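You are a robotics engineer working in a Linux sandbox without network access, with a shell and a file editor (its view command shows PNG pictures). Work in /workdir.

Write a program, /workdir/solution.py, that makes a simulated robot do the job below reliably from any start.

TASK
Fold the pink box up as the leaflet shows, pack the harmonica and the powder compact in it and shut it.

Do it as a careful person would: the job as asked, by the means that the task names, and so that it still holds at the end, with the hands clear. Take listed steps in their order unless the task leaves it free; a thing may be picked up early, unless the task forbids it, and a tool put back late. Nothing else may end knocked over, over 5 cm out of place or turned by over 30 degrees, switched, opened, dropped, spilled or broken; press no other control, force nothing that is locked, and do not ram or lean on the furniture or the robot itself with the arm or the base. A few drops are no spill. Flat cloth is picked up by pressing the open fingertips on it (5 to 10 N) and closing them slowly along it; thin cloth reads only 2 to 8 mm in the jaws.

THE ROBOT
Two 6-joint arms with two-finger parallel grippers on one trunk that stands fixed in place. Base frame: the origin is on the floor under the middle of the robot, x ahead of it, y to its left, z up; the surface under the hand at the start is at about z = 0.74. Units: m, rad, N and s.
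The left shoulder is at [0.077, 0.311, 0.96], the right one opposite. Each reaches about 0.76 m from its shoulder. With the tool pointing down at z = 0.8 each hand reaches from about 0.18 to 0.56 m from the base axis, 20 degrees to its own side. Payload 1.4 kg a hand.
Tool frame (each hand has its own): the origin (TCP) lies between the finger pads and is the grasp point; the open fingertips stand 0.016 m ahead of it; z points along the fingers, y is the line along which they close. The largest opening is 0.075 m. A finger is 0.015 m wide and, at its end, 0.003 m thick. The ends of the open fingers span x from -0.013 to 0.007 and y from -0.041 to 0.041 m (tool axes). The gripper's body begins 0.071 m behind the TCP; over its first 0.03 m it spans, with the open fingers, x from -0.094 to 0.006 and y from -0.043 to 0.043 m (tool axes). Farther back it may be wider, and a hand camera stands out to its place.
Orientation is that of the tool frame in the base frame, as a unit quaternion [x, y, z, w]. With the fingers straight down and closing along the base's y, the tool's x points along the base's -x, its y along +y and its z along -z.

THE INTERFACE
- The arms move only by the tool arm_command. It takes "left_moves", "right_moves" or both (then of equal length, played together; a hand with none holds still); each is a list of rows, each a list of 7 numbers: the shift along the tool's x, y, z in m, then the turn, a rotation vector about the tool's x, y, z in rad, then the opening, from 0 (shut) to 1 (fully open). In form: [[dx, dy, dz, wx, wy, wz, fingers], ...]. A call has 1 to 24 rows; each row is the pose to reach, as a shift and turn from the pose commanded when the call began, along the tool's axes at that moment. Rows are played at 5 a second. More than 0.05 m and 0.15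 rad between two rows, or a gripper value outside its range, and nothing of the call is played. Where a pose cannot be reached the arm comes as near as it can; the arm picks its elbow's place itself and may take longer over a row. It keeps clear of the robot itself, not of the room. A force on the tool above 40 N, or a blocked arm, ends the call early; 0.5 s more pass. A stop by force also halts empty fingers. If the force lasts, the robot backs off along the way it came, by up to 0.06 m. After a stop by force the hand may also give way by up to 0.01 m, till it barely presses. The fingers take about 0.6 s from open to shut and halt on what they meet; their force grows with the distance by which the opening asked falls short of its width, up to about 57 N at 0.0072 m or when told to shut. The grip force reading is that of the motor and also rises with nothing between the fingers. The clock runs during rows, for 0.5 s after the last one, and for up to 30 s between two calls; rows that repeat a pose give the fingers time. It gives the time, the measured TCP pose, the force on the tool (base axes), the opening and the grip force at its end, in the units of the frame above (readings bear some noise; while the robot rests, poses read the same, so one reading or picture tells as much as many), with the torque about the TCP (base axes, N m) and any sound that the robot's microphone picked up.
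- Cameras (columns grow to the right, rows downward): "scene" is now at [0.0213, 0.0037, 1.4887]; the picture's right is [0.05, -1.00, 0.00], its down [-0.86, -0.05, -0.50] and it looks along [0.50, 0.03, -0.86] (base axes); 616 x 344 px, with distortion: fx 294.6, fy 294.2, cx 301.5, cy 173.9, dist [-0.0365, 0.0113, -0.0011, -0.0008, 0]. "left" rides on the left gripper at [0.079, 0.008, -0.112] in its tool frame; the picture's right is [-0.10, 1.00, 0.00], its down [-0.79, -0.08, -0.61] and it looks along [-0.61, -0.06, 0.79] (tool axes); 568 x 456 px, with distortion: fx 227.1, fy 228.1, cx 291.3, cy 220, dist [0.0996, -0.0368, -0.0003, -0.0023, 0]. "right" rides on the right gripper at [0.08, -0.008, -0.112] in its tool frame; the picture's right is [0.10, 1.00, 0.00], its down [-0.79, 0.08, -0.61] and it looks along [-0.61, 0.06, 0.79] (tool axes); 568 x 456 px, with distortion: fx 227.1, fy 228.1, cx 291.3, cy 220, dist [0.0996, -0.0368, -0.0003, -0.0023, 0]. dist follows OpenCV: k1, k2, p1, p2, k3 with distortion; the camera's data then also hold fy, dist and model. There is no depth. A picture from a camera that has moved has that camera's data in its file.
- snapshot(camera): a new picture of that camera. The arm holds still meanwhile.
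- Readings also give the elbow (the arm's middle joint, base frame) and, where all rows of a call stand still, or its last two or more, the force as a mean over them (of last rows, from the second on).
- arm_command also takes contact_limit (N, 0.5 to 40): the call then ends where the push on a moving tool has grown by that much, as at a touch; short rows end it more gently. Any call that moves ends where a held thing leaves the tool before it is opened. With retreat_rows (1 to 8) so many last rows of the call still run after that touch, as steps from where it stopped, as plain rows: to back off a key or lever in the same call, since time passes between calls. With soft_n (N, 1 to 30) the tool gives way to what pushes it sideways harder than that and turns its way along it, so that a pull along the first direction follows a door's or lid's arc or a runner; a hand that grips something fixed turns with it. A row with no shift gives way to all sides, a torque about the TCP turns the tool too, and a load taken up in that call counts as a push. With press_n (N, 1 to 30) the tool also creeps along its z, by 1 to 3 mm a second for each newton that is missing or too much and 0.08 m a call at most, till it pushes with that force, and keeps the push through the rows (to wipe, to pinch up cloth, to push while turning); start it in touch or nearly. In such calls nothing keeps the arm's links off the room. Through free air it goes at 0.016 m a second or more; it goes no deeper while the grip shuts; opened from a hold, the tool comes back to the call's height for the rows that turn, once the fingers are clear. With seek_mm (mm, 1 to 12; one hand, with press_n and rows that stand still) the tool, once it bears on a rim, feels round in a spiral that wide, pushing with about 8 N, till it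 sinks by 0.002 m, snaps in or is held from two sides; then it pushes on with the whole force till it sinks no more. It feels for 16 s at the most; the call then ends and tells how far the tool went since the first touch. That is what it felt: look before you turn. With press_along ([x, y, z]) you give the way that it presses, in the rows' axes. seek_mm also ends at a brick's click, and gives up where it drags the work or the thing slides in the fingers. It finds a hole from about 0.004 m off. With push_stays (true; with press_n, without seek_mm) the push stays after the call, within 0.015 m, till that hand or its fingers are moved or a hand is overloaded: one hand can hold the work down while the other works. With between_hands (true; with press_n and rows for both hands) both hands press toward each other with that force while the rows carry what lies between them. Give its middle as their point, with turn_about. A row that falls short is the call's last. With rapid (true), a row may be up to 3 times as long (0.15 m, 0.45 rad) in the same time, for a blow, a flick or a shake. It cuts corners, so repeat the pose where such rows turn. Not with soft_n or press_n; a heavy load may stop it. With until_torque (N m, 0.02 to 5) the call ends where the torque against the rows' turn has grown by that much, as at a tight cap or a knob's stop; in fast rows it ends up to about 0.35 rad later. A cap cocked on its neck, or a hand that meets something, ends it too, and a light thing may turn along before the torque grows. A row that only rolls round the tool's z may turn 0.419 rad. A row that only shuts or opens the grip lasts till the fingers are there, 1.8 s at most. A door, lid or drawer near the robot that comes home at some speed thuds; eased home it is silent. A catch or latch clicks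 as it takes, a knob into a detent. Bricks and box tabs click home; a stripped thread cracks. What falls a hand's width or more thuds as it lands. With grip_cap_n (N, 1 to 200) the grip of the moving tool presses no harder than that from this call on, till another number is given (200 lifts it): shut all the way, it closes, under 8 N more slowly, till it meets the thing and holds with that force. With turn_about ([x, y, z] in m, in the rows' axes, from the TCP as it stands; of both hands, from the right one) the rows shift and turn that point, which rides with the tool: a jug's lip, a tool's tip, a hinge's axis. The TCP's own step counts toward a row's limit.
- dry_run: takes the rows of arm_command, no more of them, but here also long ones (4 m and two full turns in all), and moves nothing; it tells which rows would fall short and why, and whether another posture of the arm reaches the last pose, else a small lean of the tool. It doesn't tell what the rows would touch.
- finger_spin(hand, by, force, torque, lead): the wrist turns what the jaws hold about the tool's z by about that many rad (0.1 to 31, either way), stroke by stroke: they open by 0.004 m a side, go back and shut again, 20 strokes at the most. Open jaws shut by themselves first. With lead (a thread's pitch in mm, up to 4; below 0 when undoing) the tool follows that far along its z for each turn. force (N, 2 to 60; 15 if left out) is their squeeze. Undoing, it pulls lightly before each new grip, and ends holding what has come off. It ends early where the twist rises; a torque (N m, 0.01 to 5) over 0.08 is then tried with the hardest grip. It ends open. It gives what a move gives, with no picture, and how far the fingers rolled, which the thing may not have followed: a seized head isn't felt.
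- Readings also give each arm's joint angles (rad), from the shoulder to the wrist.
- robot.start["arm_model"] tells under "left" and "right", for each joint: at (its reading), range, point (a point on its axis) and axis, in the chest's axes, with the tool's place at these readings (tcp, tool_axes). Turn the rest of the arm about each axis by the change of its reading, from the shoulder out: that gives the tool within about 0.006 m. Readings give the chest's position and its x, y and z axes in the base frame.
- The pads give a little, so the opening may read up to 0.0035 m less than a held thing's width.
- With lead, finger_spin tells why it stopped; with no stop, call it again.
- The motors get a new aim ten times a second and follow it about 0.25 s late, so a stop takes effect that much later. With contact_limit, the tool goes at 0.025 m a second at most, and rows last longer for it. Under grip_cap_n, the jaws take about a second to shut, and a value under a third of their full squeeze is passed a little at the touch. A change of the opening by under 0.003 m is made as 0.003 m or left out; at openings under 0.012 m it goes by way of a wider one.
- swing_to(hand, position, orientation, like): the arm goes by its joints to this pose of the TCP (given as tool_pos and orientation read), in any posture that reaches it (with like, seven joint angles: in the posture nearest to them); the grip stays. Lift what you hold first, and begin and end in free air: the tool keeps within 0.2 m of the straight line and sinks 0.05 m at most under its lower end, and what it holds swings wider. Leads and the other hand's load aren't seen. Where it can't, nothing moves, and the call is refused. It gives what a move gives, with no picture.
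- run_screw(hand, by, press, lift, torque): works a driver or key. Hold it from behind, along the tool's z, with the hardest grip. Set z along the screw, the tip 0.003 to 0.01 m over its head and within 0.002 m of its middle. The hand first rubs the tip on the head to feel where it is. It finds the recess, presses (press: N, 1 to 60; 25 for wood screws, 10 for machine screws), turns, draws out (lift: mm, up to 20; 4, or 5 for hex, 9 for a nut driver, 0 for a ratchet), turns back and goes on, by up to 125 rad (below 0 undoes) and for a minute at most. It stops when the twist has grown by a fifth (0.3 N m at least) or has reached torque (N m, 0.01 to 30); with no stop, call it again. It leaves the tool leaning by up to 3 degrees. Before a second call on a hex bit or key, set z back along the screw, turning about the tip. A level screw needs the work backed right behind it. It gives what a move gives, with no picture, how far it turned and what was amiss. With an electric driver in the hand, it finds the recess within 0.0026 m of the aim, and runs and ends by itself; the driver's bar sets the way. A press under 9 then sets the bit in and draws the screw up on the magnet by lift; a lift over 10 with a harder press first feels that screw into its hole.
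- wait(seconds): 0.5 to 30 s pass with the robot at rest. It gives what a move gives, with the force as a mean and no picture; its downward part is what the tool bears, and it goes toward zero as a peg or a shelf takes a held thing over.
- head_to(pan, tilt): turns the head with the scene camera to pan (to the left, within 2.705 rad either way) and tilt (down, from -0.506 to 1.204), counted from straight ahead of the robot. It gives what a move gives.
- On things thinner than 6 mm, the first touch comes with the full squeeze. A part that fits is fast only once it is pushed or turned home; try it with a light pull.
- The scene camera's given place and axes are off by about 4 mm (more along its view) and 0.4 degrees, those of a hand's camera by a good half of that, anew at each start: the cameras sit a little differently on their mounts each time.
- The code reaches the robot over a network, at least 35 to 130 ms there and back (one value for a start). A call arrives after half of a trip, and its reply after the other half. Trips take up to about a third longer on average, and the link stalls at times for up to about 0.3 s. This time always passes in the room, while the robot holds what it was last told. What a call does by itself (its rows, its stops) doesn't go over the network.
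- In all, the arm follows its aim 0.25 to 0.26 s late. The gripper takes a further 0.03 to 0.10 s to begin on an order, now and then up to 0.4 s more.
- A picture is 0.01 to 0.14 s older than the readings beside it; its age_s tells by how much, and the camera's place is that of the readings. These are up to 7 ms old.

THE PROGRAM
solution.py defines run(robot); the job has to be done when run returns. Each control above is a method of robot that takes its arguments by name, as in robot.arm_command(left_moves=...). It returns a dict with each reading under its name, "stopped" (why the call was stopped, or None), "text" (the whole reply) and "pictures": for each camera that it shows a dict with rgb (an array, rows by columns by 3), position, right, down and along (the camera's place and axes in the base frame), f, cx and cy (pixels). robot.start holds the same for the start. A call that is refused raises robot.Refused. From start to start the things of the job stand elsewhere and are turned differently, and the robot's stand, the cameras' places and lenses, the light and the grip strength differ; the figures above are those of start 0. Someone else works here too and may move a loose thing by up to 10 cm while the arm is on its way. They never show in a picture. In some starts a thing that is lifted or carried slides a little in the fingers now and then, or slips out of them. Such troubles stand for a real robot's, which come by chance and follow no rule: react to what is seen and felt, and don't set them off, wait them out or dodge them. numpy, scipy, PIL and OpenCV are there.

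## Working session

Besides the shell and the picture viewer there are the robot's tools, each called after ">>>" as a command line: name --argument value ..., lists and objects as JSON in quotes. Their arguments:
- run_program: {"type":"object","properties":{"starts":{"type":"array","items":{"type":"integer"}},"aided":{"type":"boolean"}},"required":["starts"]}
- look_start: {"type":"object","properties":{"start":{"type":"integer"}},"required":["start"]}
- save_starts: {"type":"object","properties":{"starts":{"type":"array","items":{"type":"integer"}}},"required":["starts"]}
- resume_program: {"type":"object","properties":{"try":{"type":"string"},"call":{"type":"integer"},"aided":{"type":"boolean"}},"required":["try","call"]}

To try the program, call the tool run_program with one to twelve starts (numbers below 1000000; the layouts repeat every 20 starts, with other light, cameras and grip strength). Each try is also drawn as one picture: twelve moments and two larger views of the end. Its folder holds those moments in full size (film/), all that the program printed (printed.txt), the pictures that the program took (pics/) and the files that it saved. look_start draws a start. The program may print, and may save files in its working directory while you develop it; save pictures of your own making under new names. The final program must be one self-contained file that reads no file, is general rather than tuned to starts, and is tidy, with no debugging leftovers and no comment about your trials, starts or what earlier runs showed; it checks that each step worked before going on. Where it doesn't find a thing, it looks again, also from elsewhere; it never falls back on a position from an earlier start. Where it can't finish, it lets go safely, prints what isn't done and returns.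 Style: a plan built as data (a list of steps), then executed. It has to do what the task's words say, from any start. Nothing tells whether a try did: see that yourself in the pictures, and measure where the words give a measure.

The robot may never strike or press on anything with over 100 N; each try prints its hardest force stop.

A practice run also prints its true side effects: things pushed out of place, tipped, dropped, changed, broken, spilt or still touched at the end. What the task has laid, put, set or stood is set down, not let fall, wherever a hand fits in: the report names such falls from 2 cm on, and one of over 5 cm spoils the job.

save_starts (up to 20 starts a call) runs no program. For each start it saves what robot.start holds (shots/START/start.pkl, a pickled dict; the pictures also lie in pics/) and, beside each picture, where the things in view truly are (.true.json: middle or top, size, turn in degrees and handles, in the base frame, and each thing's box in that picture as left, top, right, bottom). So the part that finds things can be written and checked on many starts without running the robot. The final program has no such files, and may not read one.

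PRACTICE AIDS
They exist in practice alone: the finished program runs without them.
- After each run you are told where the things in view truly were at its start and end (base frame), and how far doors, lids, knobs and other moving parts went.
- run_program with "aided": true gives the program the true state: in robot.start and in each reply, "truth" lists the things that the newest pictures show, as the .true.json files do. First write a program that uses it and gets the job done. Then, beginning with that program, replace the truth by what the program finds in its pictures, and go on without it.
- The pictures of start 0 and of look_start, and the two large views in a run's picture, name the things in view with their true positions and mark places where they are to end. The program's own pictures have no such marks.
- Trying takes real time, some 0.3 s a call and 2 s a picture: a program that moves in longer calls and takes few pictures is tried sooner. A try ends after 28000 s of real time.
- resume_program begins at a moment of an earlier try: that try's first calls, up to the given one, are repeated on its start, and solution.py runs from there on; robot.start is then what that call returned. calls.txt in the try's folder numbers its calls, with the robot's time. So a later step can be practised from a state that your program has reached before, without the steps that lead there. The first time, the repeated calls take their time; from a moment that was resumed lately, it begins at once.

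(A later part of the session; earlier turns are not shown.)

```bash
cd /workdir; ls; cmp solution.py dev/clean_128.py && echo same; OMP_NUM_THREADS=1 python dev/ends.py 128; cat dev/ends.py
```

```text
dev
pics
runs
shots
solution.py
src
start0
v
same
"""ends.py RUNPREFIX : the last head picture before the lid is shut, and the last of all, for each start"""
import sys,glob,os; sys.path.insert(0,'/workdir/dev')
from PIL import Image,ImageDraw
import show,json,numpy as np
runs=sorted(glob.glob(f'/workdir/runs/{sys.argv[1]}*')); c=min(6,len(runs)); W=Image.new('RGB',(200*c,300*((len(runs)+c-1)//c)))
for i,d in enumerate(runs):
    P=show.pics(os.path.basename(d)); S=[f for k,f in sorted(P.items()) if 'scene' in f]
    ks=sorted(P); last=max(k for k in ks if 'scene' not in P[k]); before=[P[k] for k in ks if k<last and 'scene' in P[k]][-1]
    for j,f in enumerate((before,S[-1])):
        im=Image.open(f).convert('RGB').crop((230,110,420,252)).resize((200,150),Image.LANCZOS); ImageDraw.Draw(im).text((2,2),d.split('start')[1],fill=(255,255,0)); W.paste(im,(200*(i%c),300*(i//c)+150*j))
W.save('/workdir/v/a.png')
```

View /workdir/v/a.png

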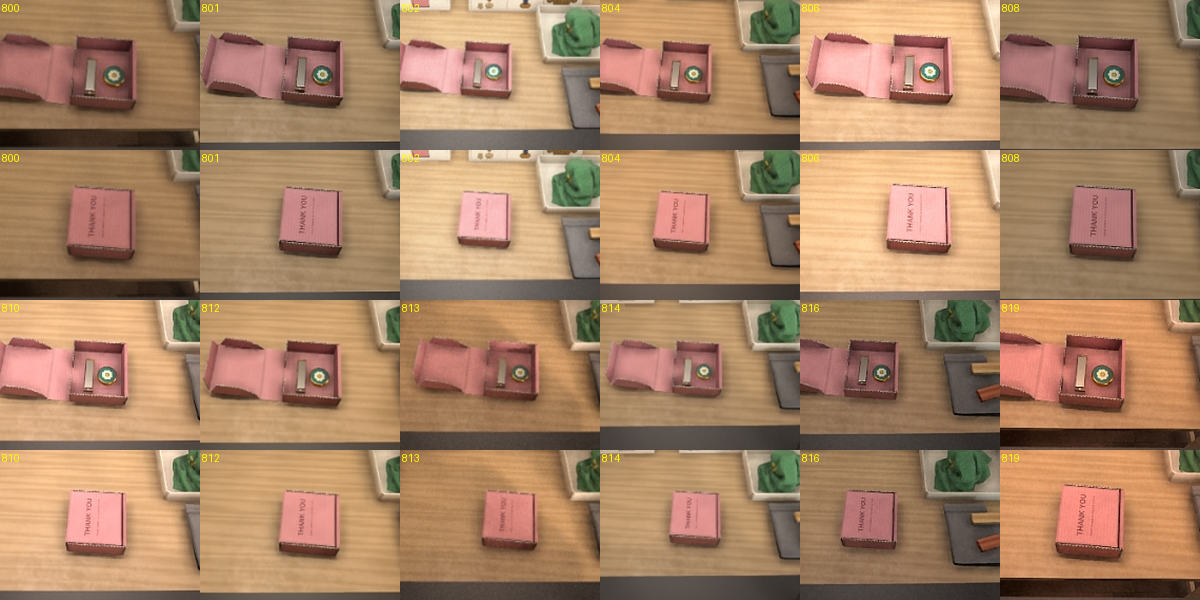

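```bash
cd /workdir; ls runs | grep '^128'; ls runs/$(ls runs | grep '^128' | head -1); wc solution.py; cat dev/nudge.py | head -40
```

```text
128_start800
128_start801
128_start802
128_start804
128_start806
128_start808
128_start810
128_start812
128_start813
128_start814
128_start816
128_start819
calls.txt
film
film.png
pics
printed.txt
solution.py
 1879 11296 90153 solution.py
"""nudge.py RUNPREFIX... : difference of the first and last head pictures with parked arms"""
import sys,glob,os,json; sys.path.insert(0,'/workdir/dev')
from PIL import Image,ImageDraw
import show,numpy as np,cv2
runs=sum((sorted(glob.glob(f'/workdir/runs/{a}*')) for a in sys.argv[1:]),[]); T=[]
for d in runs:
    S=[(k,f) for k,f in sorted(show.pics(os.path.basename(d)).items()) if 'scene' in f and k>=32]
    al=lambda f:np.array((lambda j:j.get('camera',j) if 'along' not in j else j)(json.load(open(f[:-4]+'.json')))['along'])
    a=S[0][1]; b=[f for k,f in S if np.linalg.norm(al(f)-al(a))<.01][-1]
    A,B=[cv2.GaussianBlur(np.array(Image.open(f).convert('RGB')).astype(np.float32),(0,0),.8) for f in(a,b)]
    D=np.abs(A-B).max(2); im=(A*.45); im[D>22]=(255,255,0)
    im=Image.fromarray(im.astype(np.uint8)).crop((110,40,500,250)).resize((260,140),Image.LANCZOS); ImageDraw.Draw(im).text((2,2),d.split('start')[1],fill=(0,255,255)); T.append(im)
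c=6; W=Image.new('RGB',(260*c,140*((len(T)+c-1)//c)))
for i,im in enumerate(T): W.paste(im,(260*(i%c),140*(i//c)))
W.save('/workdir/v/a.png')
```

```bash
cd /workdir; ls runs | sed 's/.*start//' | sort -n | uniq | tr '\n' ' '; echo; ls shots | tr '\n' ' '
```

```text
0 2 3 4 6 7 8 10 12 14 16 17 18 20 21 22 24 25 26 29 30 32 36 43 47 48 51 53 54 55 57 58 59 100 101 102 104 105 106 109 110 112 115 120 123 125 126 127 128 131 133 134 135 136 137 138 139 153 201 202 204 205 206 209 210 212 213 215 300 302 303 305 307 308 311 314 316 317 318 319 401 403 404 406 407 409 410 412 413 414 415 418 500 502 504 505 507 508 511 514 516 517 518 519 601 602 603 604 605 606 609 610 612 613 615 616 700 702 703 705 706 707 709 711 715 716 717 718 800 801 802 804 806 808 810 812 813 814 816 819 
0 1 10 1000 1001 1002 1003 1004 1005 1006 1007 1008 1009 1010 1011 1012 1013 1014 1015 1016 1017 1018 1019 1020 1021 1022 1023 1024 1025 1026 1027 1028 1029 1030 1031 1032 1033 1034 1035 1036 1037 1038 1039 1040 1041 1042 1043 1044 1045 1046 1047 1048 1049 1050 1051 1052 1053 1054 1055 1056 1057 1058 1059 1060 1061 1062 1063 1064 1065 1066 1067 1068 1069 1070 1071 1072 1073 1074 1075 1076 1077 1078 1079 1080 1081 1082 1083 1084 1085 1086 1087 1088 1089 1090 1091 1092 1093 1094 1095 1096 1097 1098 1099 11 12 13 14 15 16 17 18 19 2 3 4 5 6 7 8 9 
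```

>>> run_program --starts '[903,905,907,909,911,915,917,918]'

```text
start 903: the program ran to its end; ended at 791 s after 442 calls; force stops 0; side effects: none; picture: runs/129_start903/film.png
truly, at the start (base frame, m): pink box middle [0.347, -0.032, 0.741], turned -8.0 degrees; harmonica middle [0.588, 0.159, 0.749], turned -125.0 degrees; pink box inside top [0.347, -0.031, 0.743], turned -8.0 degrees; powder compact middle [0.582, -0.267, 0.748], turned -119.0 degrees; cedar block middle [0.295, -0.535, 0.779], turned -73.0 degrees; brush middle [0.37, -0.535, 0.784], turned -88.0 degrees; folded grey shorts middle [0.336, -0.532, 0.763], turned -89.0 degrees; folded black shorts middle [0.323, -0.542, 0.747], turned -91.0 degrees; cedar ring middle [0.335, 0.405, 0.79], turned -81.0 degrees; folded orange t-shirt middle [0.336, 0.41, 0.771], turned -89.0 degrees; folded red t-shirt middle [0.335, 0.402, 0.75], turned -91.0 degrees; green t-shirt middle [0.57, -0.501, 0.776], its own corners (two of the hem, then the upper outer ends) [[0.491, -0.505, 0.745], [0.563, -0.497, 0.745], [0.619, -0.599, 0.745], [0.515, -0.424, 0.745]], the middle of its top edge [0.654, -0.524, 0.749], 21% lying open; pink box lid flap middle [0.389, 0.268, 0.741], turned to 0.0 degrees (shut 90.0, open 0.0); white tray middle [0.567, -0.51, 0.765], turned -90.0 degrees; pink box left lid wing middle [0.278, 0.19, 0.741], turned to 0.0 degrees (shut 90.0, open 0.0); blue shorts middle [0.571, 0.38, 0.775], its own corners (two of the hem, then the upper outer ends) [[0.522, 0.396, 0.745], [0.564, 0.28, 0.745], [0.605, 0.329, 0.745], [0.602, 0.373, 0.745]], the middle of its top edge [0.665, 0.409, 0.749], 26% lying open
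truly, at the end (base frame, m): pink box middle [0.375, -0.139, 0.741], turned -4.0 degrees; harmonica middle [0.379, -0.112, 0.752], turned 176.0 degrees; powder compact middle [0.372, -0.168, 0.751], turned -51.0 degrees; cedar ring middle [0.335, 0.405, 0.79], turned -81.0 degrees; folded orange t-shirt middle [0.336, 0.41, 0.771], turned -89.0 degrees; folded red t-shirt middle [0.335, 0.402, 0.75], turned -91.0 degrees; pink box wall top middle [0.37, -0.212, 0.801], turned to 89.3 degrees (shut 90.0, open 0.0); pink box left front ear middle [0.317, -0.208, 0.771], turned to 89.6 degrees (shut 90.0, open 0.0); pink box front wall middle [0.369, -0.215, 0.771], turned to 89.5 degrees (shut 90.0, open 0.0); cedar block middle [0.295, -0.535, 0.779], turned -73.0 degrees; pink box lid flap middle [0.37, -0.204, 0.776], turned to 87.7 degrees (shut 90.0, open 0.0); pink box inner wall middle [0.37, -0.208, 0.771], turned to 90.0 degrees (shut 90.0, open 0.0); brush middle [0.37, -0.535, 0.784], turned -88.0 degrees; folded grey shorts middle [0.336, -0.532, 0.763], turned -89.0 degrees; folded black shorts middle [0.323, -0.542, 0.747], turned -91.0 degrees; pink box lid middle [0.375, -0.132, 0.8], turned to 92.1 degrees (shut 90.0, open 0.0)
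truly, parts that move: pink box lid flap turns from 90 (shut) to 0 (open) degrees: 0 at the start, -9.4 to 144.5 on the way, 87.7 at the end; pink box left lid wing turns from 90 (shut) to 0 (open) degrees: 0 at the start, 0 to 172 on the way, 91.7 at the end; pink box inner wall turns from 90 (shut) to 0 (open) degrees: -0 at the start, -0 to 103.5 on the way, 90 at the end; pink box wall top turns from 90 (shut) to 0 (open) degrees: -0 at the start, -0.6 to 96.6 on the way, 89.3 at the end; pink box front wall turns from 90 (shut) to 0 (open) degrees: -0 at the start, -1.1 to 90.6 on the way, 89.5 at the end; pink box left front ear turns from 90 (shut) to 0 (open) degrees: -0 at the start, -31.4 to 162 on the way, 89.6 at the end; pink box lid turns from 90 (shut) to 0 (open) degrees: 0 at the start, -8.1 to 92.8 on the way, 92.1 at the end; pink box back wall turns from 90 (shut) to 0 (open) degrees: -0 at the start, -1.5 to 90.5 on the way, 87.9 at the end
The box is folded, packed and shut.

start 905: the program ran to its end; ended at 835 s after 471 calls; force stops 0; side effects: none; picture: runs/129_start905/film.png
truly, at the start (base frame, m): pink box middle [0.324, -0.017, 0.741], turned 27.0 degrees; harmonica middle [0.487, 0.274, 0.749], turned -79.0 degrees; pink box inside top [0.323, -0.015, 0.743], turned 27.0 degrees; powder compact middle [0.518, -0.156, 0.748], turned -71.0 degrees; brush middle [0.32, -0.385, 0.784], turned -88.0 degrees; cedar block middle [0.245, -0.385, 0.779], turned -73.0 degrees; folded grey shorts middle [0.286, -0.382, 0.763], turned -89.0 degrees; cedar ring middle [0.285, 0.555, 0.79], turned -81.0 degrees; folded black shorts middle [0.273, -0.392, 0.747], turned -91.0 degrees; folded orange t-shirt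 middle [0.286, 0.56, 0.771], turned -89.0 degrees; folded red t-shirt middle [0.285, 0.552, 0.75], turned -91.0 degrees; green t-shirt middle [0.52, -0.351, 0.776], its own corners (two of the hem, then the upper outer ends) [[0.441, -0.355, 0.745], [0.513, -0.347, 0.745], [0.569, -0.449, 0.745], [0.465, -0.274, 0.745]], the middle of its top edge [0.604, -0.374, 0.749], 21% lying open; white tray middle [0.517, -0.36, 0.765], turned -90.0 degrees; pink box lid flap middle [0.186, 0.254, 0.741], turned to 0.0 degrees (shut 90.0, open 0.0); blue shorts middle [0.521, 0.53, 0.775], its own corners (two of the hem, then the upper outer ends) [[0.472, 0.546, 0.745], [0.514, 0.43, 0.745], [0.555, 0.479, 0.745], [0.552, 0.523, 0.745]], the middle of its top edge [0.615, 0.559, 0.749], 26% lying open; tub middle [0.517, 0.53, 0.777], turned -90.0 degrees
truly, at the end (base frame, m): pink box middle [0.37, -0.022, 0.741], turned -4.0 degrees; harmonica middle [0.367, 0.009, 0.752], turned -4.0 degrees; powder compact middle [0.369, -0.049, 0.751], turned 76.0 degrees; brush middle [0.32, -0.385, 0.784], turned -88.0 degrees; cedar block middle [0.245, -0.385, 0.779], turned -73.0 degrees; folded grey shorts middle [0.286, -0.382, 0.763], turned -89.0 degrees; folded black shorts middle [0.273, -0.392, 0.747], turned -91.0 degrees; cedar ring middle [0.285, 0.555, 0.79], turned -81.0 degrees; folded orange t-shirt middle [0.286, 0.56, 0.771], turned -89.0 degrees; folded red t-shirt middle [0.285, 0.552, 0.75], turned -91.0 degrees; green t-shirt middle [0.519, -0.349, 0.776], its own corners (two of the hem, then the upper outer ends) [[0.44, -0.352, 0.745], [0.512, -0.345, 0.745], [0.567, -0.447, 0.745], [0.465, -0.271, 0.745]], the middle of its top edge [0.602, -0.372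, 0.749], 20% lying open; white tray middle [0.516, -0.358, 0.765], turned -91.0 degrees; pink box wall top middle [0.365, -0.095, 0.8], turned to 90.8 degrees (shut 90.0, open 0.0); pink box left front ear middle [0.313, -0.091, 0.771], turned to 89.6 degrees (shut 90.0, open 0.0); pink box front wall middle [0.365, -0.099, 0.771], turned to 89.5 degrees (shut 90.0, open 0.0); blue shorts middle [0.521, 0.53, 0.775], its own corners (two of the hem, then the upper outer ends) [[0.472, 0.546, 0.745], [0.514, 0.43, 0.745], [0.555, 0.479, 0.745], [0.552, 0.523, 0.745]], the middle of its top edge [0.615, 0.559, 0.749], 26% lying open
truly, parts that move: pink box lid flap turns from 90 (shut) to 0 (open) degrees: 0 at the start, -10.9 to 141.3 on the way, 87.6 at the end; pink box left front ear turns from 90 (shut) to 0 (open) degrees: -0 at the start, -33.8 to 161.9 on the way, 89.6 at the end; pink box inner wall turns from 90 (shut) to 0 (open) degrees: -0 at the start, -0 to 100.5 on the way, 88.5 at the end; pink box wall top turns from 90 (shut) to 0 (open) degrees: -0 at the start, -0.6 to 97 on the way, 90.8 at the end; pink box right lid wing turns from 90 (shut) to 0 (open) degrees: 0 at the start, 0 to 172 on the way, 97.8 at the end; pink box lid turns from 90 (shut) to 0 (open) degrees: -0 at the start, -7.8 to 93.2 on the way, 92.3 at the end; pink box back wall turns from 90 (shut) to 0 (open) degrees: -0 at the start, -1.7 to 90.4 on the way, 87.9 at the end; pink box right back ear turns from 90 (shut) to 0 (open) degrees: 0 at the start, -31.2 to 172.1 on the way, 89.6 at the end
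The box is folded, packed and shut.

start 907: the program ran to its end; ended at 751 s after 443 calls; force stops 0; side effects: none; picture: runs/129_start907/film.png
truly, at the start (base frame, m): pink box middle [0.341, 0.164, 0.741], turned 8.0 degrees; harmonica middle [0.581, 0.31, 0.749], turned -76.0 degrees; pink box inside top [0.341, 0.165, 0.743], turned 8.0 degrees; powder compact middle [0.593, -0.073, 0.748], turned -75.0 degrees; cedar block middle [0.295, -0.335, 0.779], turned -73.0 degrees; brush middle [0.37, -0.335, 0.784], turned -88.0 degrees; folded grey shorts middle [0.336, -0.332, 0.763], turned -89.0 degrees; folded black shorts middle [0.323, -0.342, 0.747], turned -91.0 degrees; cedar ring middle [0.335, 0.605, 0.79], turned -81.0 degrees; folded orange t-shirt middle [0.336, 0.61, 0.771], turned -89.0 degrees; pink box lid flap middle [0.3, 0.465, 0.741], turned to 0.0 degrees (shut 90.0, open 0.0); folded red t-shirt middle [0.335, 0.602, 0.75], turned -91.0 degrees; pink box left lid wing middle [0.214, 0.359, 0.741], turned to 0.0 degrees (shut 90.0, open 0.0); pink box lid middle [0.313, 0.369, 0.741], turned to 0.0 degrees (shut 90.0, open 0.0); green t-shirt middle [0.57, -0.301, 0.776], its own corners (two of the hem, then the upper outer ends) [[0.491, -0.305, 0.745], [0.563, -0.297, 0.745], [0.619, -0.399, 0.745], [0.515, -0.224, 0.745]], the middle of its top edge [0.654, -0.324, 0.749], 21% lying open; white tray middle [0.567, -0.31, 0.765], turned -90.0 degrees
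truly, at the end (base frame, m): pink box middle [0.368, 0.013, 0.741], turned -4.0 degrees; harmonica middle [0.366, 0.042, 0.752], turned -3.0 degrees; cedar block middle [0.295, -0.335, 0.779], turned -73.0 degrees; brush middle [0.37, -0.335, 0.784], turned -88.0 degrees; folded grey shorts middle [0.336, -0.332, 0.763], turned -89.0 degrees; folded black shorts middle [0.323, -0.342, 0.747], turned -91.0 degrees; cedar ring middle [0.335, 0.605, 0.79], turned -81.0 degrees; folded orange t-shirt middle [0.336, 0.61, 0.771], turned -89.0 degrees; folded red t-shirt middle [0.335, 0.602, 0.75], turned -91.0 degrees; green t-shirt middle [0.57, -0.301, 0.776], its own corners (two of the hem, then the upper outer ends) [[0.491, -0.305, 0.745], [0.563, -0.297, 0.745], [0.619, -0.399, 0.745], [0.515, -0.224, 0.745]], the middle of its top edge [0.654, -0.324, 0.749], 21% lying open; pink box left back ear middle [0.32, 0.089, 0.771], turned to 89.9 degrees (shut 90.0, open 0.0); pink box back wall middle [0.372, 0.09, 0.771], turned to 87.9 degrees (shut 90.0, open 0.0); pink box wall top middle [0.363, -0.06, 0.801], turned to 90.4 degrees (shut 90.0, open 0.0); white tray middle [0.567, -0.31, 0.765], turned -90.0 degrees; pink box left front ear middle [0.311, -0.057, 0.771], turned to 89.6 degrees (shut 90.0, open 0.0); pink box front wall middle [0.363, -0.064, 0.771], turned to 89.5 degrees (shut 90.0, open 0.0)
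truly, parts that move: pink box lid flap turns from 90 (shut) to 0 (open) degrees: 0 at the start, -10.6 to 139.3 on the way, 87.7 at the end; pink box left lid wing turns from 90 (shut) to 0 (open) degrees: 0 at the start, 0 to 172 on the way, 92 at the end; pink box lid turns from 90 (shut) to 0 (open) degrees: 0 at the start, -9.3 to 92.2 on the way, 92.2 at the end; pink box back wall turns from 90 (shut) to 0 (open) degrees: -0 at the start, -3.4 to 90.5 on the way, 87.9 at the end; pink box right lid wing turns from 90 (shut) to 0 (open) degrees: 0 at the start, 0 to 172 on the way, 97.7 at the end; pink box left back ear turns from 90 (shut) to 0 (open) degrees: 0 at the start, -32.7 to 172.1 on the way, 89.9 at the end; pink box right back ear turns from 90 (shut) to 0 (open) degrees: 0 at the start, -32.7 to 172.1 on the way, 89.5 at the end; pink box front wall turns from 90 (shut) to 0 (open) degrees: -0 at the start, -2 to 90.9 on the way, 89.5 at the end
The box is folded, packed and shut.

start 909: the program ran to its end; ended at 822 s after 486 calls; force stops 0; side effects: none; picture: runs/129_start909/film.png
truly, at the start (base frame, m): pink box middle [0.331, -0.015, 0.741], turned 0.0 degrees; harmonica middle [0.513, 0.227, 0.749], turned 18.0 degrees; pink box inside top [0.331, -0.013, 0.743], turned 0.0 degrees; powder compact middle [0.532, -0.206, 0.748], turned -120.0 degrees; cedar ring middle [0.285, 0.505, 0.79], turned -81.0 degrees; folded orange t-shirt middle [0.286, 0.51, 0.771], turned -89.0 degrees; cedar block middle [0.245, -0.435, 0.779], turned -73.0 degrees; brush middle [0.32, -0.435, 0.784], turned -88.0 degrees; folded red t-shirt middle [0.285, 0.502, 0.75], turned -91.0 degrees; folded grey shorts middle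 [0.286, -0.432, 0.763], turned -89.0 degrees; folded black shorts middle [0.273, -0.442, 0.747], turned -91.0 degrees; pink box lid flap middle [0.333, 0.289, 0.741], turned to 0.0 degrees (shut 90.0, open 0.0); blue shorts middle [0.521, 0.48, 0.775], its own corners (two of the hem, then the upper outer ends) [[0.472, 0.496, 0.745], [0.514, 0.38, 0.745], [0.555, 0.428, 0.745], [0.552, 0.473, 0.745]], the middle of its top edge [0.615, 0.509, 0.749], 26% lying open; tub middle [0.517, 0.48, 0.777], turned -90.0 degrees; green t-shirt middle [0.52, -0.401, 0.776], its own corners (two of the hem, then the upper outer ends) [[0.441, -0.405, 0.745], [0.513, -0.397, 0.745], [0.569, -0.499, 0.745], [0.465, -0.324, 0.745]], the middle of its top edge [0.604, -0.424, 0.749], 21% lying open; white tray middle [0.517, -0.41, 0.765], turned -90.0 degrees
truly, at the end (base frame, m): pink box middle [0.37, -0.065, 0.741], turned -3.0 degrees; harmonica middle [0.366, -0.036, 0.752], turned -4.0 degrees; powder compact middle [0.366, -0.092, 0.751], turned -92.0 degrees; brush middle [0.32, -0.435, 0.784], turned -88.0 degrees; cedar block middle [0.245, -0.435, 0.779], turned -73.0 degrees; folded grey shorts middle [0.286, -0.432, 0.763], turned -89.0 degrees; cedar ring middle [0.285, 0.505, 0.79], turned -81.0 degrees; folded black shorts middle [0.273, -0.442, 0.747], turned -91.0 degrees; folded orange t-shirt middle [0.286, 0.51, 0.771], turned -89.0 degrees; folded red t-shirt middle [0.285, 0.502, 0.75], turned -91.0 degrees; pink box wall top middle [0.366, -0.139, 0.801], turned to 83.8 degrees (shut 90.0, open 0.0); green t-shirt middle [0.52, -0.401, 0.776], its own corners (two of the hem, then the upper outer ends) [[0.441, -0.405, 0.745], [0.513, -0.397, 0.745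], [0.569, -0.499, 0.745], [0.465, -0.324, 0.745]], the middle of its top edge [0.604, -0.424, 0.749], 21% lying open; pink box left front ear middle [0.314, -0.136, 0.771], turned to 89.6 degrees (shut 90.0, open 0.0); pink box front wall middle [0.366, -0.142, 0.771], turned to 89.6 degrees (shut 90.0, open 0.0); pink box inner wall middle [0.366, -0.135, 0.772], turned to 95.5 degrees (shut 90.0, open 0.0); pink box lid flap middle [0.366, -0.13, 0.775], turned to 87.7 degrees (shut 90.0, open 0.0)
truly, parts that move: pink box lid flap turns from 90 (shut) to 0 (open) degrees: 0 at the start, -8.7 to 142.8 on the way, 87.7 at the end; pink box inner wall turns from 90 (shut) to 0 (open) degrees: -0 at the start, -0 to 99.7 on the way, 95.5 at the end; pink box lid turns from 90 (shut) to 0 (open) degrees: 0 at the start, -8.6 to 92.2 on the way, 92.1 at the end; pink box left lid wing turns from 90 (shut) to 0 (open) degrees: 0 at the start, 0 to 172 on the way, 91.5 at the end; pink box back wall turns from 90 (shut) to 0 (open) degrees: -0 at the start, -1 to 90.5 on the way, 87.9 at the end; pink box left back ear turns from 90 (shut) to 0 (open) degrees: 0 at the start, -34 to 172.1 on the way, 90 at the end; pink box left side turns from 90 (shut) to 0 (open) degrees: -0 at the start, -0 to 150.8 on the way, 89.7 at the end; pink box right back ear turns from 90 (shut) to 0 (open) degrees: 0 at the start, -31.7 to 172.1 on the way, 89.5 at the end
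The box is folded, packed and shut.

start 911: the program ran to its end; ended at 819 s after 472 calls; force stops 0; side effects: none; picture: runs/129_start911/film.png
truly, at the start (base frame, m): pink box middle [0.334, 0.03, 0.741], turned -5.0 degrees; harmonica middle [0.569, 0.133, 0.749], turned 43.0 degrees; pink box inside top [0.334, 0.032, 0.743], turned -5.0 degrees; powder compact middle [0.578, -0.184, 0.748], turned -107.0 degrees; cedar ring middle [0.335, 0.455, 0.79], turned -81.0 degrees; pink box inner wall middle [0.32, -0.141, 0.741], turned to 0.0 degrees (shut 90.0, open 0.0); pink box wall top middle [0.323, -0.108, 0.741], turned to 0.0 degrees (shut 90.0, open 0.0); folded orange t-shirt middle [0.336, 0.46, 0.771], turned -89.0 degrees; pink box front wall middle [0.326, -0.075, 0.741], turned to 0.0 degrees (shut 90.0, open 0.0); pink box right front ear middle [0.436, -0.081, 0.741], turned to -0.0 degrees (shut 90.0, open 0.0); folded red t-shirt middle [0.335, 0.452, 0.75], turned -91.0 degrees; pink box left front ear middle [0.215, -0.063, 0.741], turned to -0.0 degrees (shut 90.0, open 0.0); pink box lid flap middle [0.358, 0.333, 0.741], turned to 0.0 degrees (shut 90.0, open 0.0); pink box right side middle [0.445, 0.022, 0.741], turned to -0.0 degrees (shut 90.0, open 0.0); pink box left lid wing middle [0.252, 0.248, 0.741], turned to 0.0 degrees (shut 90.0, open 0.0); pink box left side middle [0.223, 0.039, 0.741], turned to -0.0 degrees (shut 90.0, open 0.0)
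truly, at the end (base frame, m): pink box middle [0.379, -0.1, 0.741], turned -4.0 degrees; harmonica middle [0.379, -0.072, 0.752], turned -3.0 degrees; cedar ring middle [0.335, 0.455, 0.79], turned -81.0 degrees; cedar block middle [0.295, -0.485, 0.779], turned -73.0 degrees; folded orange t-shirt middle [0.336, 0.46, 0.771], turned -89.0 degrees; brush middle [0.37, -0.485, 0.784], turned -88.0 degrees; folded grey shorts middle [0.336, -0.482, 0.763], turned -89.0 degrees; folded red t-shirt middle [0.335, 0.452, 0.75], turned -91.0 degrees; folded black shorts middle [0.323, -0.492, 0.747], turned -91.0 degrees; pink box wall top middle [0.374, -0.173, 0.801], turned to 88.9 degrees (shut 90.0, open 0.0); pink box left front ear middle [0.322, -0.169, 0.771], turned to 89.6 degrees (shut 90.0, open 0.0); pink box front wall middle [0.373, -0.176, 0.771], turned to 89.5 degrees (shut 90.0, open 0.0); pink box inner wall middle [0.374, -0.169, 0.771], turned to 90.4 degrees (shut 90.0, open 0.0); pink box lid flap middle [0.374, -0.165, 0.775], turned to 87.5 degrees (shut 90.0, open 0.0); pink box lid middle [0.379, -0.093, 0.8], turned to 92.3 degrees (shut 90.0, open 0.0); pink box left lid wing middle [0.303, -0.09, 0.778], turned to 91.3 degrees (shut 90.0, open 0.0)
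truly, parts that move: pink box inner wall turns from 90 (shut) to 0 (open) degrees: 0 at the start, 0 to 107.2 on the way, 90.4 at the end; pink box wall top turns from 90 (shut) to 0 (open) degrees: 0 at the start, -0.6 to 97.5 on the way, 88.9 at the end; pink box front wall turns from 90 (shut) to 0 (open) degrees: 0 at the start, -0.5 to 90.7 on the way, 89.5 at the end; pink box right front ear turns from 90 (shut) to 0 (open) degrees: -0 at the start, -29.8 to 159.9 on the way, 89.9 at the end; pink box left front ear turns from 90 (shut) to 0 (open) degrees: -0 at the start, -31.2 to 162.5 on the way, 89.6 at the end; pink box lid flap turns from 90 (shut) to 0 (open) degrees: 0 at the start, -10.9 to 141.4 on the way, 87.5 at the end; pink box right side turns from 90 (shut) to 0 (open) degrees: -0 at the start, -0 to 149.8 on the way, 89.7 at the end; pink box left lid wing turns from 90 (shut) to 0 (open) degrees: 0 at the start, 0 to 172 on the way, 91.3 at the end
The box is folded, packed and shut.

start 915: the program ran to its end; ended at 811 s after 471 calls; force stops 0; side effects: none; picture: runs/129_start915/film.png
truly, at the start (base frame, m): pink box middle [0.346, 0.005, 0.741], turned 11.0 degrees; harmonica middle [0.534, 0.226, 0.749], turned -171.0 degrees; pink box inside top [0.346, 0.007, 0.743], turned 11.0 degrees; powder compact middle [0.552, -0.183, 0.748], turned -84.0 degrees; cedar ring middle [0.285, 0.455, 0.79], turned -81.0 degrees; brush middle [0.32, -0.485, 0.784], turned -88.0 degrees; cedar block middle [0.245, -0.485, 0.779], turned -73.0 degrees; folded grey shorts middle [0.286, -0.482, 0.763], turned -89.0 degrees; folded orange t-shirt middle [0.286, 0.46, 0.771], turned -89.0 degrees; folded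 black shorts middle [0.273, -0.492, 0.747], turned -91.0 degrees; folded red t-shirt middle [0.285, 0.452, 0.75], turned -91.0 degrees; pink box lid flap middle [0.287, 0.303, 0.741], turned to 0.0 degrees (shut 90.0, open 0.0); green t-shirt middle [0.52, -0.451, 0.776], its own corners (two of the hem, then the upper outer ends) [[0.441, -0.455, 0.745], [0.513, -0.447, 0.745], [0.569, -0.549, 0.745], [0.465, -0.374, 0.745]], the middle of its top edge [0.604, -0.474, 0.749], 21% lying open; white tray middle [0.517, -0.46, 0.765], turned -90.0 degrees; blue shorts middle [0.521, 0.43, 0.775], its own corners (two of the hem, then the upper outer ends) [[0.472, 0.446, 0.745], [0.514, 0.33, 0.745], [0.555, 0.379, 0.745], [0.552, 0.423, 0.745]], the middle of its top edge [0.615, 0.459, 0.749], 26% lying open; tub middle [0.517, 0.43, 0.777], turned -90.0 degrees
truly, at the end (base frame, m): pink box middle [0.372, -0.103, 0.741], turned -4.0 degrees; harmonica middle [0.371, -0.072, 0.752], turned 176.0 degrees; powder compact middle [0.37, -0.132, 0.751], turned -37.0 degrees; cedar ring middle [0.285, 0.455, 0.79], turned -81.0 degrees; folded orange t-shirt middle [0.286, 0.46, 0.771], turned -89.0 degrees; brush middle [0.32, -0.485, 0.784], turned -88.0 degrees; cedar block middle [0.245, -0.485, 0.779], turned -73.0 degrees; folded red t-shirt middle [0.285, 0.452, 0.75], turned -91.0 degrees; folded grey shorts middle [0.286, -0.482, 0.763], turned -89.0 degrees; pink box wall top middle [0.367, -0.177, 0.801], turned to 88.1 degrees (shut 90.0, open 0.0); folded black shorts middle [0.273, -0.492, 0.747], turned -91.0 degrees; pink box left front ear middle [0.315, -0.173, 0.771], turned to 89.6 degrees (shut 90.0, open 0.0); pink box front wall middle [0.366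, -0.18, 0.771], turned to 89.5 degrees (shut 90.0, open 0.0); pink box lid flap middle [0.367, -0.168, 0.776], turned to 87.7 degrees (shut 90.0, open 0.0); pink box inner wall middle [0.367, -0.173, 0.772], turned to 91.2 degrees (shut 90.0, open 0.0); blue shorts middle [0.521, 0.43, 0.775], its own corners (two of the hem, then the upper outer ends) [[0.472, 0.446, 0.745], [0.514, 0.331, 0.745], [0.555, 0.379, 0.745], [0.552, 0.424, 0.745]], the middle of its top edge [0.615, 0.46, 0.749], 26% lying open
truly, parts that move: pink box lid flap turns from 90 (shut) to 0 (open) degrees: 0 at the start, -10.3 to 142 on the way, 87.7 at the end; pink box inner wall turns from 90 (shut) to 0 (open) degrees: -0 at the start, -0 to 110.2 on the way, 91.2 at the end; pink box wall top turns from 90 (shut) to 0 (open) degrees: -0 at the start, -0.7 to 90.4 on the way, 88.1 at the end; pink box lid turns from 90 (shut) to 0 (open) degrees: 0 at the start, -8.7 to 92.5 on the way, 92.1 at the end; pink box right lid wing turns from 90 (shut) to 0 (open) degrees: 0 at the start, 0 to 172 on the way, 96.9 at the end; pink box left lid wing turns from 90 (shut) to 0 (open) degrees: 0 at the start, 0 to 172 on the way, 91.9 at the end; pink box back wall turns from 90 (shut) to 0 (open) degrees: -0 at the start, -1 to 90.4 on the way, 87.9 at the end; pink box right back ear turns from 90 (shut) to 0 (open) degrees: 0 at the start, -33.4 to 172.1 on the way, 89.5 at the end
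The box is folded, packed and shut.

start 917: the program ran to its end; ended at 786 s after 457 calls; force stops 0; side effects: none; picture: runs/129_start917/film.png
truly, at the start (base frame, m): pink box middle [0.337, 0.015, 0.741], turned 13.0 degrees; harmonica middle [0.53, 0.145, 0.749], turned -82.0 degrees; pink box inside top [0.336, 0.017, 0.743], turned 13.0 degrees; powder compact middle [0.559, -0.231, 0.748], turned -105.0 degrees; brush middle [0.32, -0.485, 0.784], turned -88.0 degrees; cedar block middle [0.245, -0.485, 0.779], turned -73.0 degrees; folded grey shorts middle [0.286, -0.482, 0.763], turned -89.0 degrees; cedar ring middle [0.285, 0.455, 0.79], turned -81.0 degrees; folded black shorts middle [0.273, -0.492, 0.747], turned -91.0 degrees; folded orange t-shirt middle [0.286, 0.46, 0.771], turned -89.0 degrees; folded red t-shirt middle [0.285, 0.452, 0.75], turned -91.0 degrees; green t-shirt middle [0.52, -0.451, 0.776], its own corners (two of the hem, then the upper outer ends) [[0.441, -0.455, 0.745], [0.513, -0.447, 0.745], [0.569, -0.549, 0.745], [0.465, -0.374, 0.745]], the middle of its top edge [0.604, -0.474, 0.749], 21% lying open; white tray middle [0.517, -0.46, 0.765], turned -90.0 degrees; pink box lid flap middle [0.271, 0.311, 0.741], turned to 0.0 degrees (shut 90.0, open 0.0); blue shorts middle [0.521, 0.43, 0.775], its own corners (two of the hem, then the upper outer ends) [[0.472, 0.446, 0.745], [0.514, 0.33, 0.745], [0.555, 0.378, 0.745], [0.552, 0.423, 0.745]], the middle of its top edge [0.615, 0.459, 0.749], 26% lying open; tub middle [0.517, 0.43, 0.777], turned -90.0 degrees
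truly, at the end (base frame, m): pink box middle [0.375, -0.103, 0.741], turned -4.0 degrees; harmonica middle [0.372, -0.074, 0.752], turned -4.0 degrees; pink box inside top [0.375, -0.102, 0.743], turned -4.0 degrees; powder compact middle [0.373, -0.129, 0.751], turned -19.0 degrees; cedar ring middle [0.285, 0.455, 0.79], turned -81.0 degrees; folded orange t-shirt middle [0.286, 0.46, 0.771], turned -89.0 degrees; brush middle [0.32, -0.485, 0.784], turned -88.0 degrees; cedar block middle [0.245, -0.485, 0.779], turned -73.0 degrees; folded red t-shirt middle [0.285, 0.452, 0.75], turned -91.0 degrees; folded grey shorts middle [0.286, -0.482, 0.763], turned -89.0 degrees; folded black shorts middle [0.273, -0.492, 0.747], turned -91.0 degrees; pink box wall top middle [0.37, -0.177, 0.801], turned to 89.6 degrees (shut 90.0, open 0.0); pink box left front ear middle [0.317, -0.173, 0.771], turned to 89.6 degrees (shut 90.0, open 0.0); pink box front wall middle [0.369, -0.18, 0.771], turned to 89.5 degrees (shut 90.0, open 0.0); pink box inner wall middle [0.37, -0.173, 0.771], turned to 89.7 degrees (shut 90.0, open 0.0); pink box lid flap middle [0.37, -0.168, 0.775], turned to 87.5 degrees (shut 90.0, open 0.0)
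truly, parts that move: pink box lid flap turns from 90 (shut) to 0 (open) degrees: 0 at the start, -5.8 to 139.2 on the way, 87.5 at the end; pink box inner wall turns from 90 (shut) to 0 (open) degrees: -0 at the start, -0 to 104.1 on the way, 89.7 at the end; pink box lid turns from 90 (shut) to 0 (open) degrees: 0 at the start, -13.2 to 92.7 on the way, 92.3 at the end; pink box right lid wing turns from 90 (shut) to 0 (open) degrees: 0 at the start, 0 to 172 on the way, 98.1 at the end; pink box left lid wing turns from 90 (shut) to 0 (open) degrees: 0 at the start, 0 to 172 on the way, 91.6 at the end; pink box back wall turns from 90 (shut) to 0 (open) degrees: -0 at the start, -1.4 to 90.4 on the way, 87.9 at the end; pink box right back ear turns from 90 (shut) to 0 (open) degrees: 0 at the start, -39.3 to 172.1 on the way, 89.5 at the end; pink box left back ear turns from 90 (shut) to 0 (open) degrees: 0 at the start, -34 to 172.1 on the way, 90 at the end
The box is folded, packed and shut.

start 918: the program ran to its end; ended at 857 s after 495 calls; force stops 1, the hardest at 40 N; side effects: none; picture: runs/129_start918/film.png
truly, at the start (base frame, m): pink box middle [0.34, -0.044, 0.741], turned 12.0 degrees; harmonica middle [0.511, 0.229, 0.749], turned -52.0 degrees; pink box inside top [0.34, -0.042, 0.743], turned 12.0 degrees; powder compact middle [0.546, -0.201, 0.748], turned -85.0 degrees; brush middle [0.32, -0.435, 0.784], turned -88.0 degrees; cedar block middle [0.245, -0.435, 0.779], turned -73.0 degrees; cedar ring middle [0.285, 0.505, 0.79], turned -81.0 degrees; folded grey shorts middle [0.286, -0.432, 0.763], turned -89.0 degrees; folded black shorts middle [0.273, -0.442, 0.747], turned -91.0 degrees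; folded orange t-shirt middle [0.286, 0.51, 0.771], turned -89.0 degrees; folded red t-shirt middle [0.285, 0.502, 0.75], turned -91.0 degrees; green t-shirt middle [0.52, -0.401, 0.776], its own corners (two of the hem, then the upper outer ends) [[0.441, -0.405, 0.745], [0.513, -0.397, 0.745], [0.569, -0.499, 0.745], [0.465, -0.324, 0.745]], the middle of its top edge [0.604, -0.424, 0.749], 21% lying open; white tray middle [0.517, -0.41, 0.765], turned -90.0 degrees; pink box lid flap middle [0.276, 0.253, 0.741], turned to 0.0 degrees (shut 90.0, open 0.0); blue shorts middle [0.521, 0.48, 0.775], its own corners (two of the hem, then the upper outer ends) [[0.472, 0.496, 0.745], [0.514, 0.38, 0.745], [0.555, 0.428, 0.745], [0.552, 0.473, 0.745]], the middle of its top edge [0.615, 0.509, 0.749], 26% lying open; tub middle [0.517, 0.48, 0.777], turned -90.0 degrees
truly, at the end (base frame, m): pink box middle [0.38, -0.062, 0.741], turned -6.0 degrees; harmonica middle [0.378, -0.032, 0.752], turned -7.0 degrees; powder compact middle [0.375, -0.09, 0.751], turned -60.0 degrees; brush middle [0.32, -0.435, 0.784], turned -88.0 degrees; cedar block middle [0.245, -0.435, 0.779], turned -73.0 degrees; folded grey shorts middle [0.286, -0.432, 0.763], turned -89.0 degrees; cedar ring middle [0.285, 0.505, 0.79], turned -81.0 degrees; folded black shorts middle [0.273, -0.442, 0.747], turned -91.0 degrees; folded orange t-shirt middle [0.286, 0.51, 0.771], turned -89.0 degrees; folded red t-shirt middle [0.285, 0.502, 0.75], turned -91.0 degrees; pink box wall top middle [0.372, -0.135, 0.8], turned to 92.2 degrees (shut 90.0, open 0.0); green t-shirt middle [0.52, -0.401, 0.776], its own corners (two of the hem, then the upper outer ends) [[0.441, -0.405, 0.745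], [0.513, -0.397, 0.745], [0.569, -0.499, 0.745], [0.465, -0.324, 0.745]], the middle of its top edge [0.604, -0.424, 0.749], 21% lying open; pink box left front ear middle [0.32, -0.129, 0.771], turned to 89.6 degrees (shut 90.0, open 0.0); pink box front wall middle [0.371, -0.138, 0.771], turned to 89.5 degrees (shut 90.0, open 0.0); pink box inner wall middle [0.372, -0.131, 0.771], turned to 87.1 degrees (shut 90.0, open 0.0); pink box lid flap middle [0.373, -0.127, 0.773], turned to 86.8 degrees (shut 90.0, open 0.0)
truly, parts that move: pink box lid flap turns from 90 (shut) to 0 (open) degrees: 0 at the start, -6.8 to 142.7 on the way, 86.8 at the end; pink box inner wall turns from 90 (shut) to 0 (open) degrees: -0 at the start, -0 to 99.9 on the way, 87.1 at the end; pink box wall top turns from 90 (shut) to 0 (open) degrees: -0 at the start, -0.4 to 97.9 on the way, 92.2 at the end; pink box left front ear turns from 90 (shut) to 0 (open) degrees: -0 at the start, -36.4 to 162.1 on the way, 89.6 at the end; pink box back wall turns from 90 (shut) to 0 (open) degrees: -0 at the start, -0.8 to 90.4 on the way, 87.9 at the end; pink box right back ear turns from 90 (shut) to 0 (open) degrees: 0 at the start, -29.2 to 172.1 on the way, 89.5 at the end; pink box lid turns from 90 (shut) to 0 (open) degrees: 0 at the start, -9.9 to 94.4 on the way, 93 at the end; pink box right lid wing turns from 90 (shut) to 0 (open) degrees: 0 at the start, 0 to 172 on the way, 97.9 at the end
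Trouble while trying to fold the near wing: the left arm's move ended early: stopped in row 4 (left hand): the force on the tool passed its limit at 40 N (the readings are from after the stop); the commanded pose is now the measured one
The box is folded, packed and shut.
```

```bash
cd /workdir; OMP_NUM_THREADS=1 python dev/ends.py 129; head -c 1500 runs/129_start909/calls.txt; echo; grep -il click runs/129_*/*.txt; grep -n -i "click" solution.py; cat runs/129_start909/printed.txt
```

```text
1 1.6 s arm_command
2 3.2 s arm_command
3 4.5 s head_to
4 4.5 s snapshot
5 7.6 s arm_command
6 7.6 s snapshot
7 10.5 s arm_command
8 10.6 s snapshot
9 13.4 s arm_command
10 13.5 s snapshot
11 16.8 s arm_command
12 16.8 s snapshot
13 19.2 s arm_command
14 19.3 s snapshot
15 21.6 s arm_command
16 21.7 s snapshot
17 25.0 s arm_command
18 25.1 s snapshot
19 27.6 s arm_command
20 27.6 s snapshot
21 30.9 s arm_command
22 31.0 s snapshot
23 33.8 s arm_command
24 33.9 s snapshot
25 37.2 s arm_command
26 37.3 s snapshot
27 39.7 s arm_command
28 39.8 s snapshot
29 42.1 s arm_command
30 42.2 s snapshot
31 45.6 s arm_command
32 45.6 s snapshot
33 45.8 s snapshot
34 45.9 s snapshot
35 46.2 s snapshot
36 48.2 s arm_command
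37 50.6 s arm_command
38 50.6 s snapshot
39 52.4 s arm_command
40 54.1 s arm_command
41 55.7 s arm_command
42 57.5 s arm_command
43 59.2 s arm_command
44 60.8 s arm_command
45 62.4 s arm_command
46 63.9 s arm_command
47 65.0 s arm_command
48 66.3 s arm_command
49 66.4 s snapshot
50 67.7 s arm_command
51 69.1 s arm_command
52 70.8 s arm_command
53 72.0 s arm_command
54 73.4 s arm_command
55 75.5 s arm_command
56 77.5 s arm_command
57 79.5 s arm_command
58 81.6 s arm_command
59 84.6 s arm_command
60 85.8 s arm_command
61 85.8 s snapshot
62 87.2 s arm_command
63 89.3 s arm_command
64 90.7 s arm_command
65 93.0 s arm_command
66 94.3 s arm_command
67 95.8 s arm_command
68 97.0 s arm_command
69 99.1 s arm_command
70 100.5 s arm_command
71 102.8 s arm_command
72 104.1 s arm_com
570:        self.reading, self.clicks = robot.start, 0
580:        """Calls one of the robot's controls and counts the clicks that were heard meanwhile."""
582:        self.clicks += "".join(re.findall("heard:.*", reply["text"])).count("click")
1248:    """The other hand presses on the rim while the jaws ease off the double wall, till both tabs have clicked home."""
1265:        if hands.clicks >= 2:
1270:    if not hands.clicks:
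1271:        raise Trouble("the tabs do not click home")
The box is folded, packed and shut.
```

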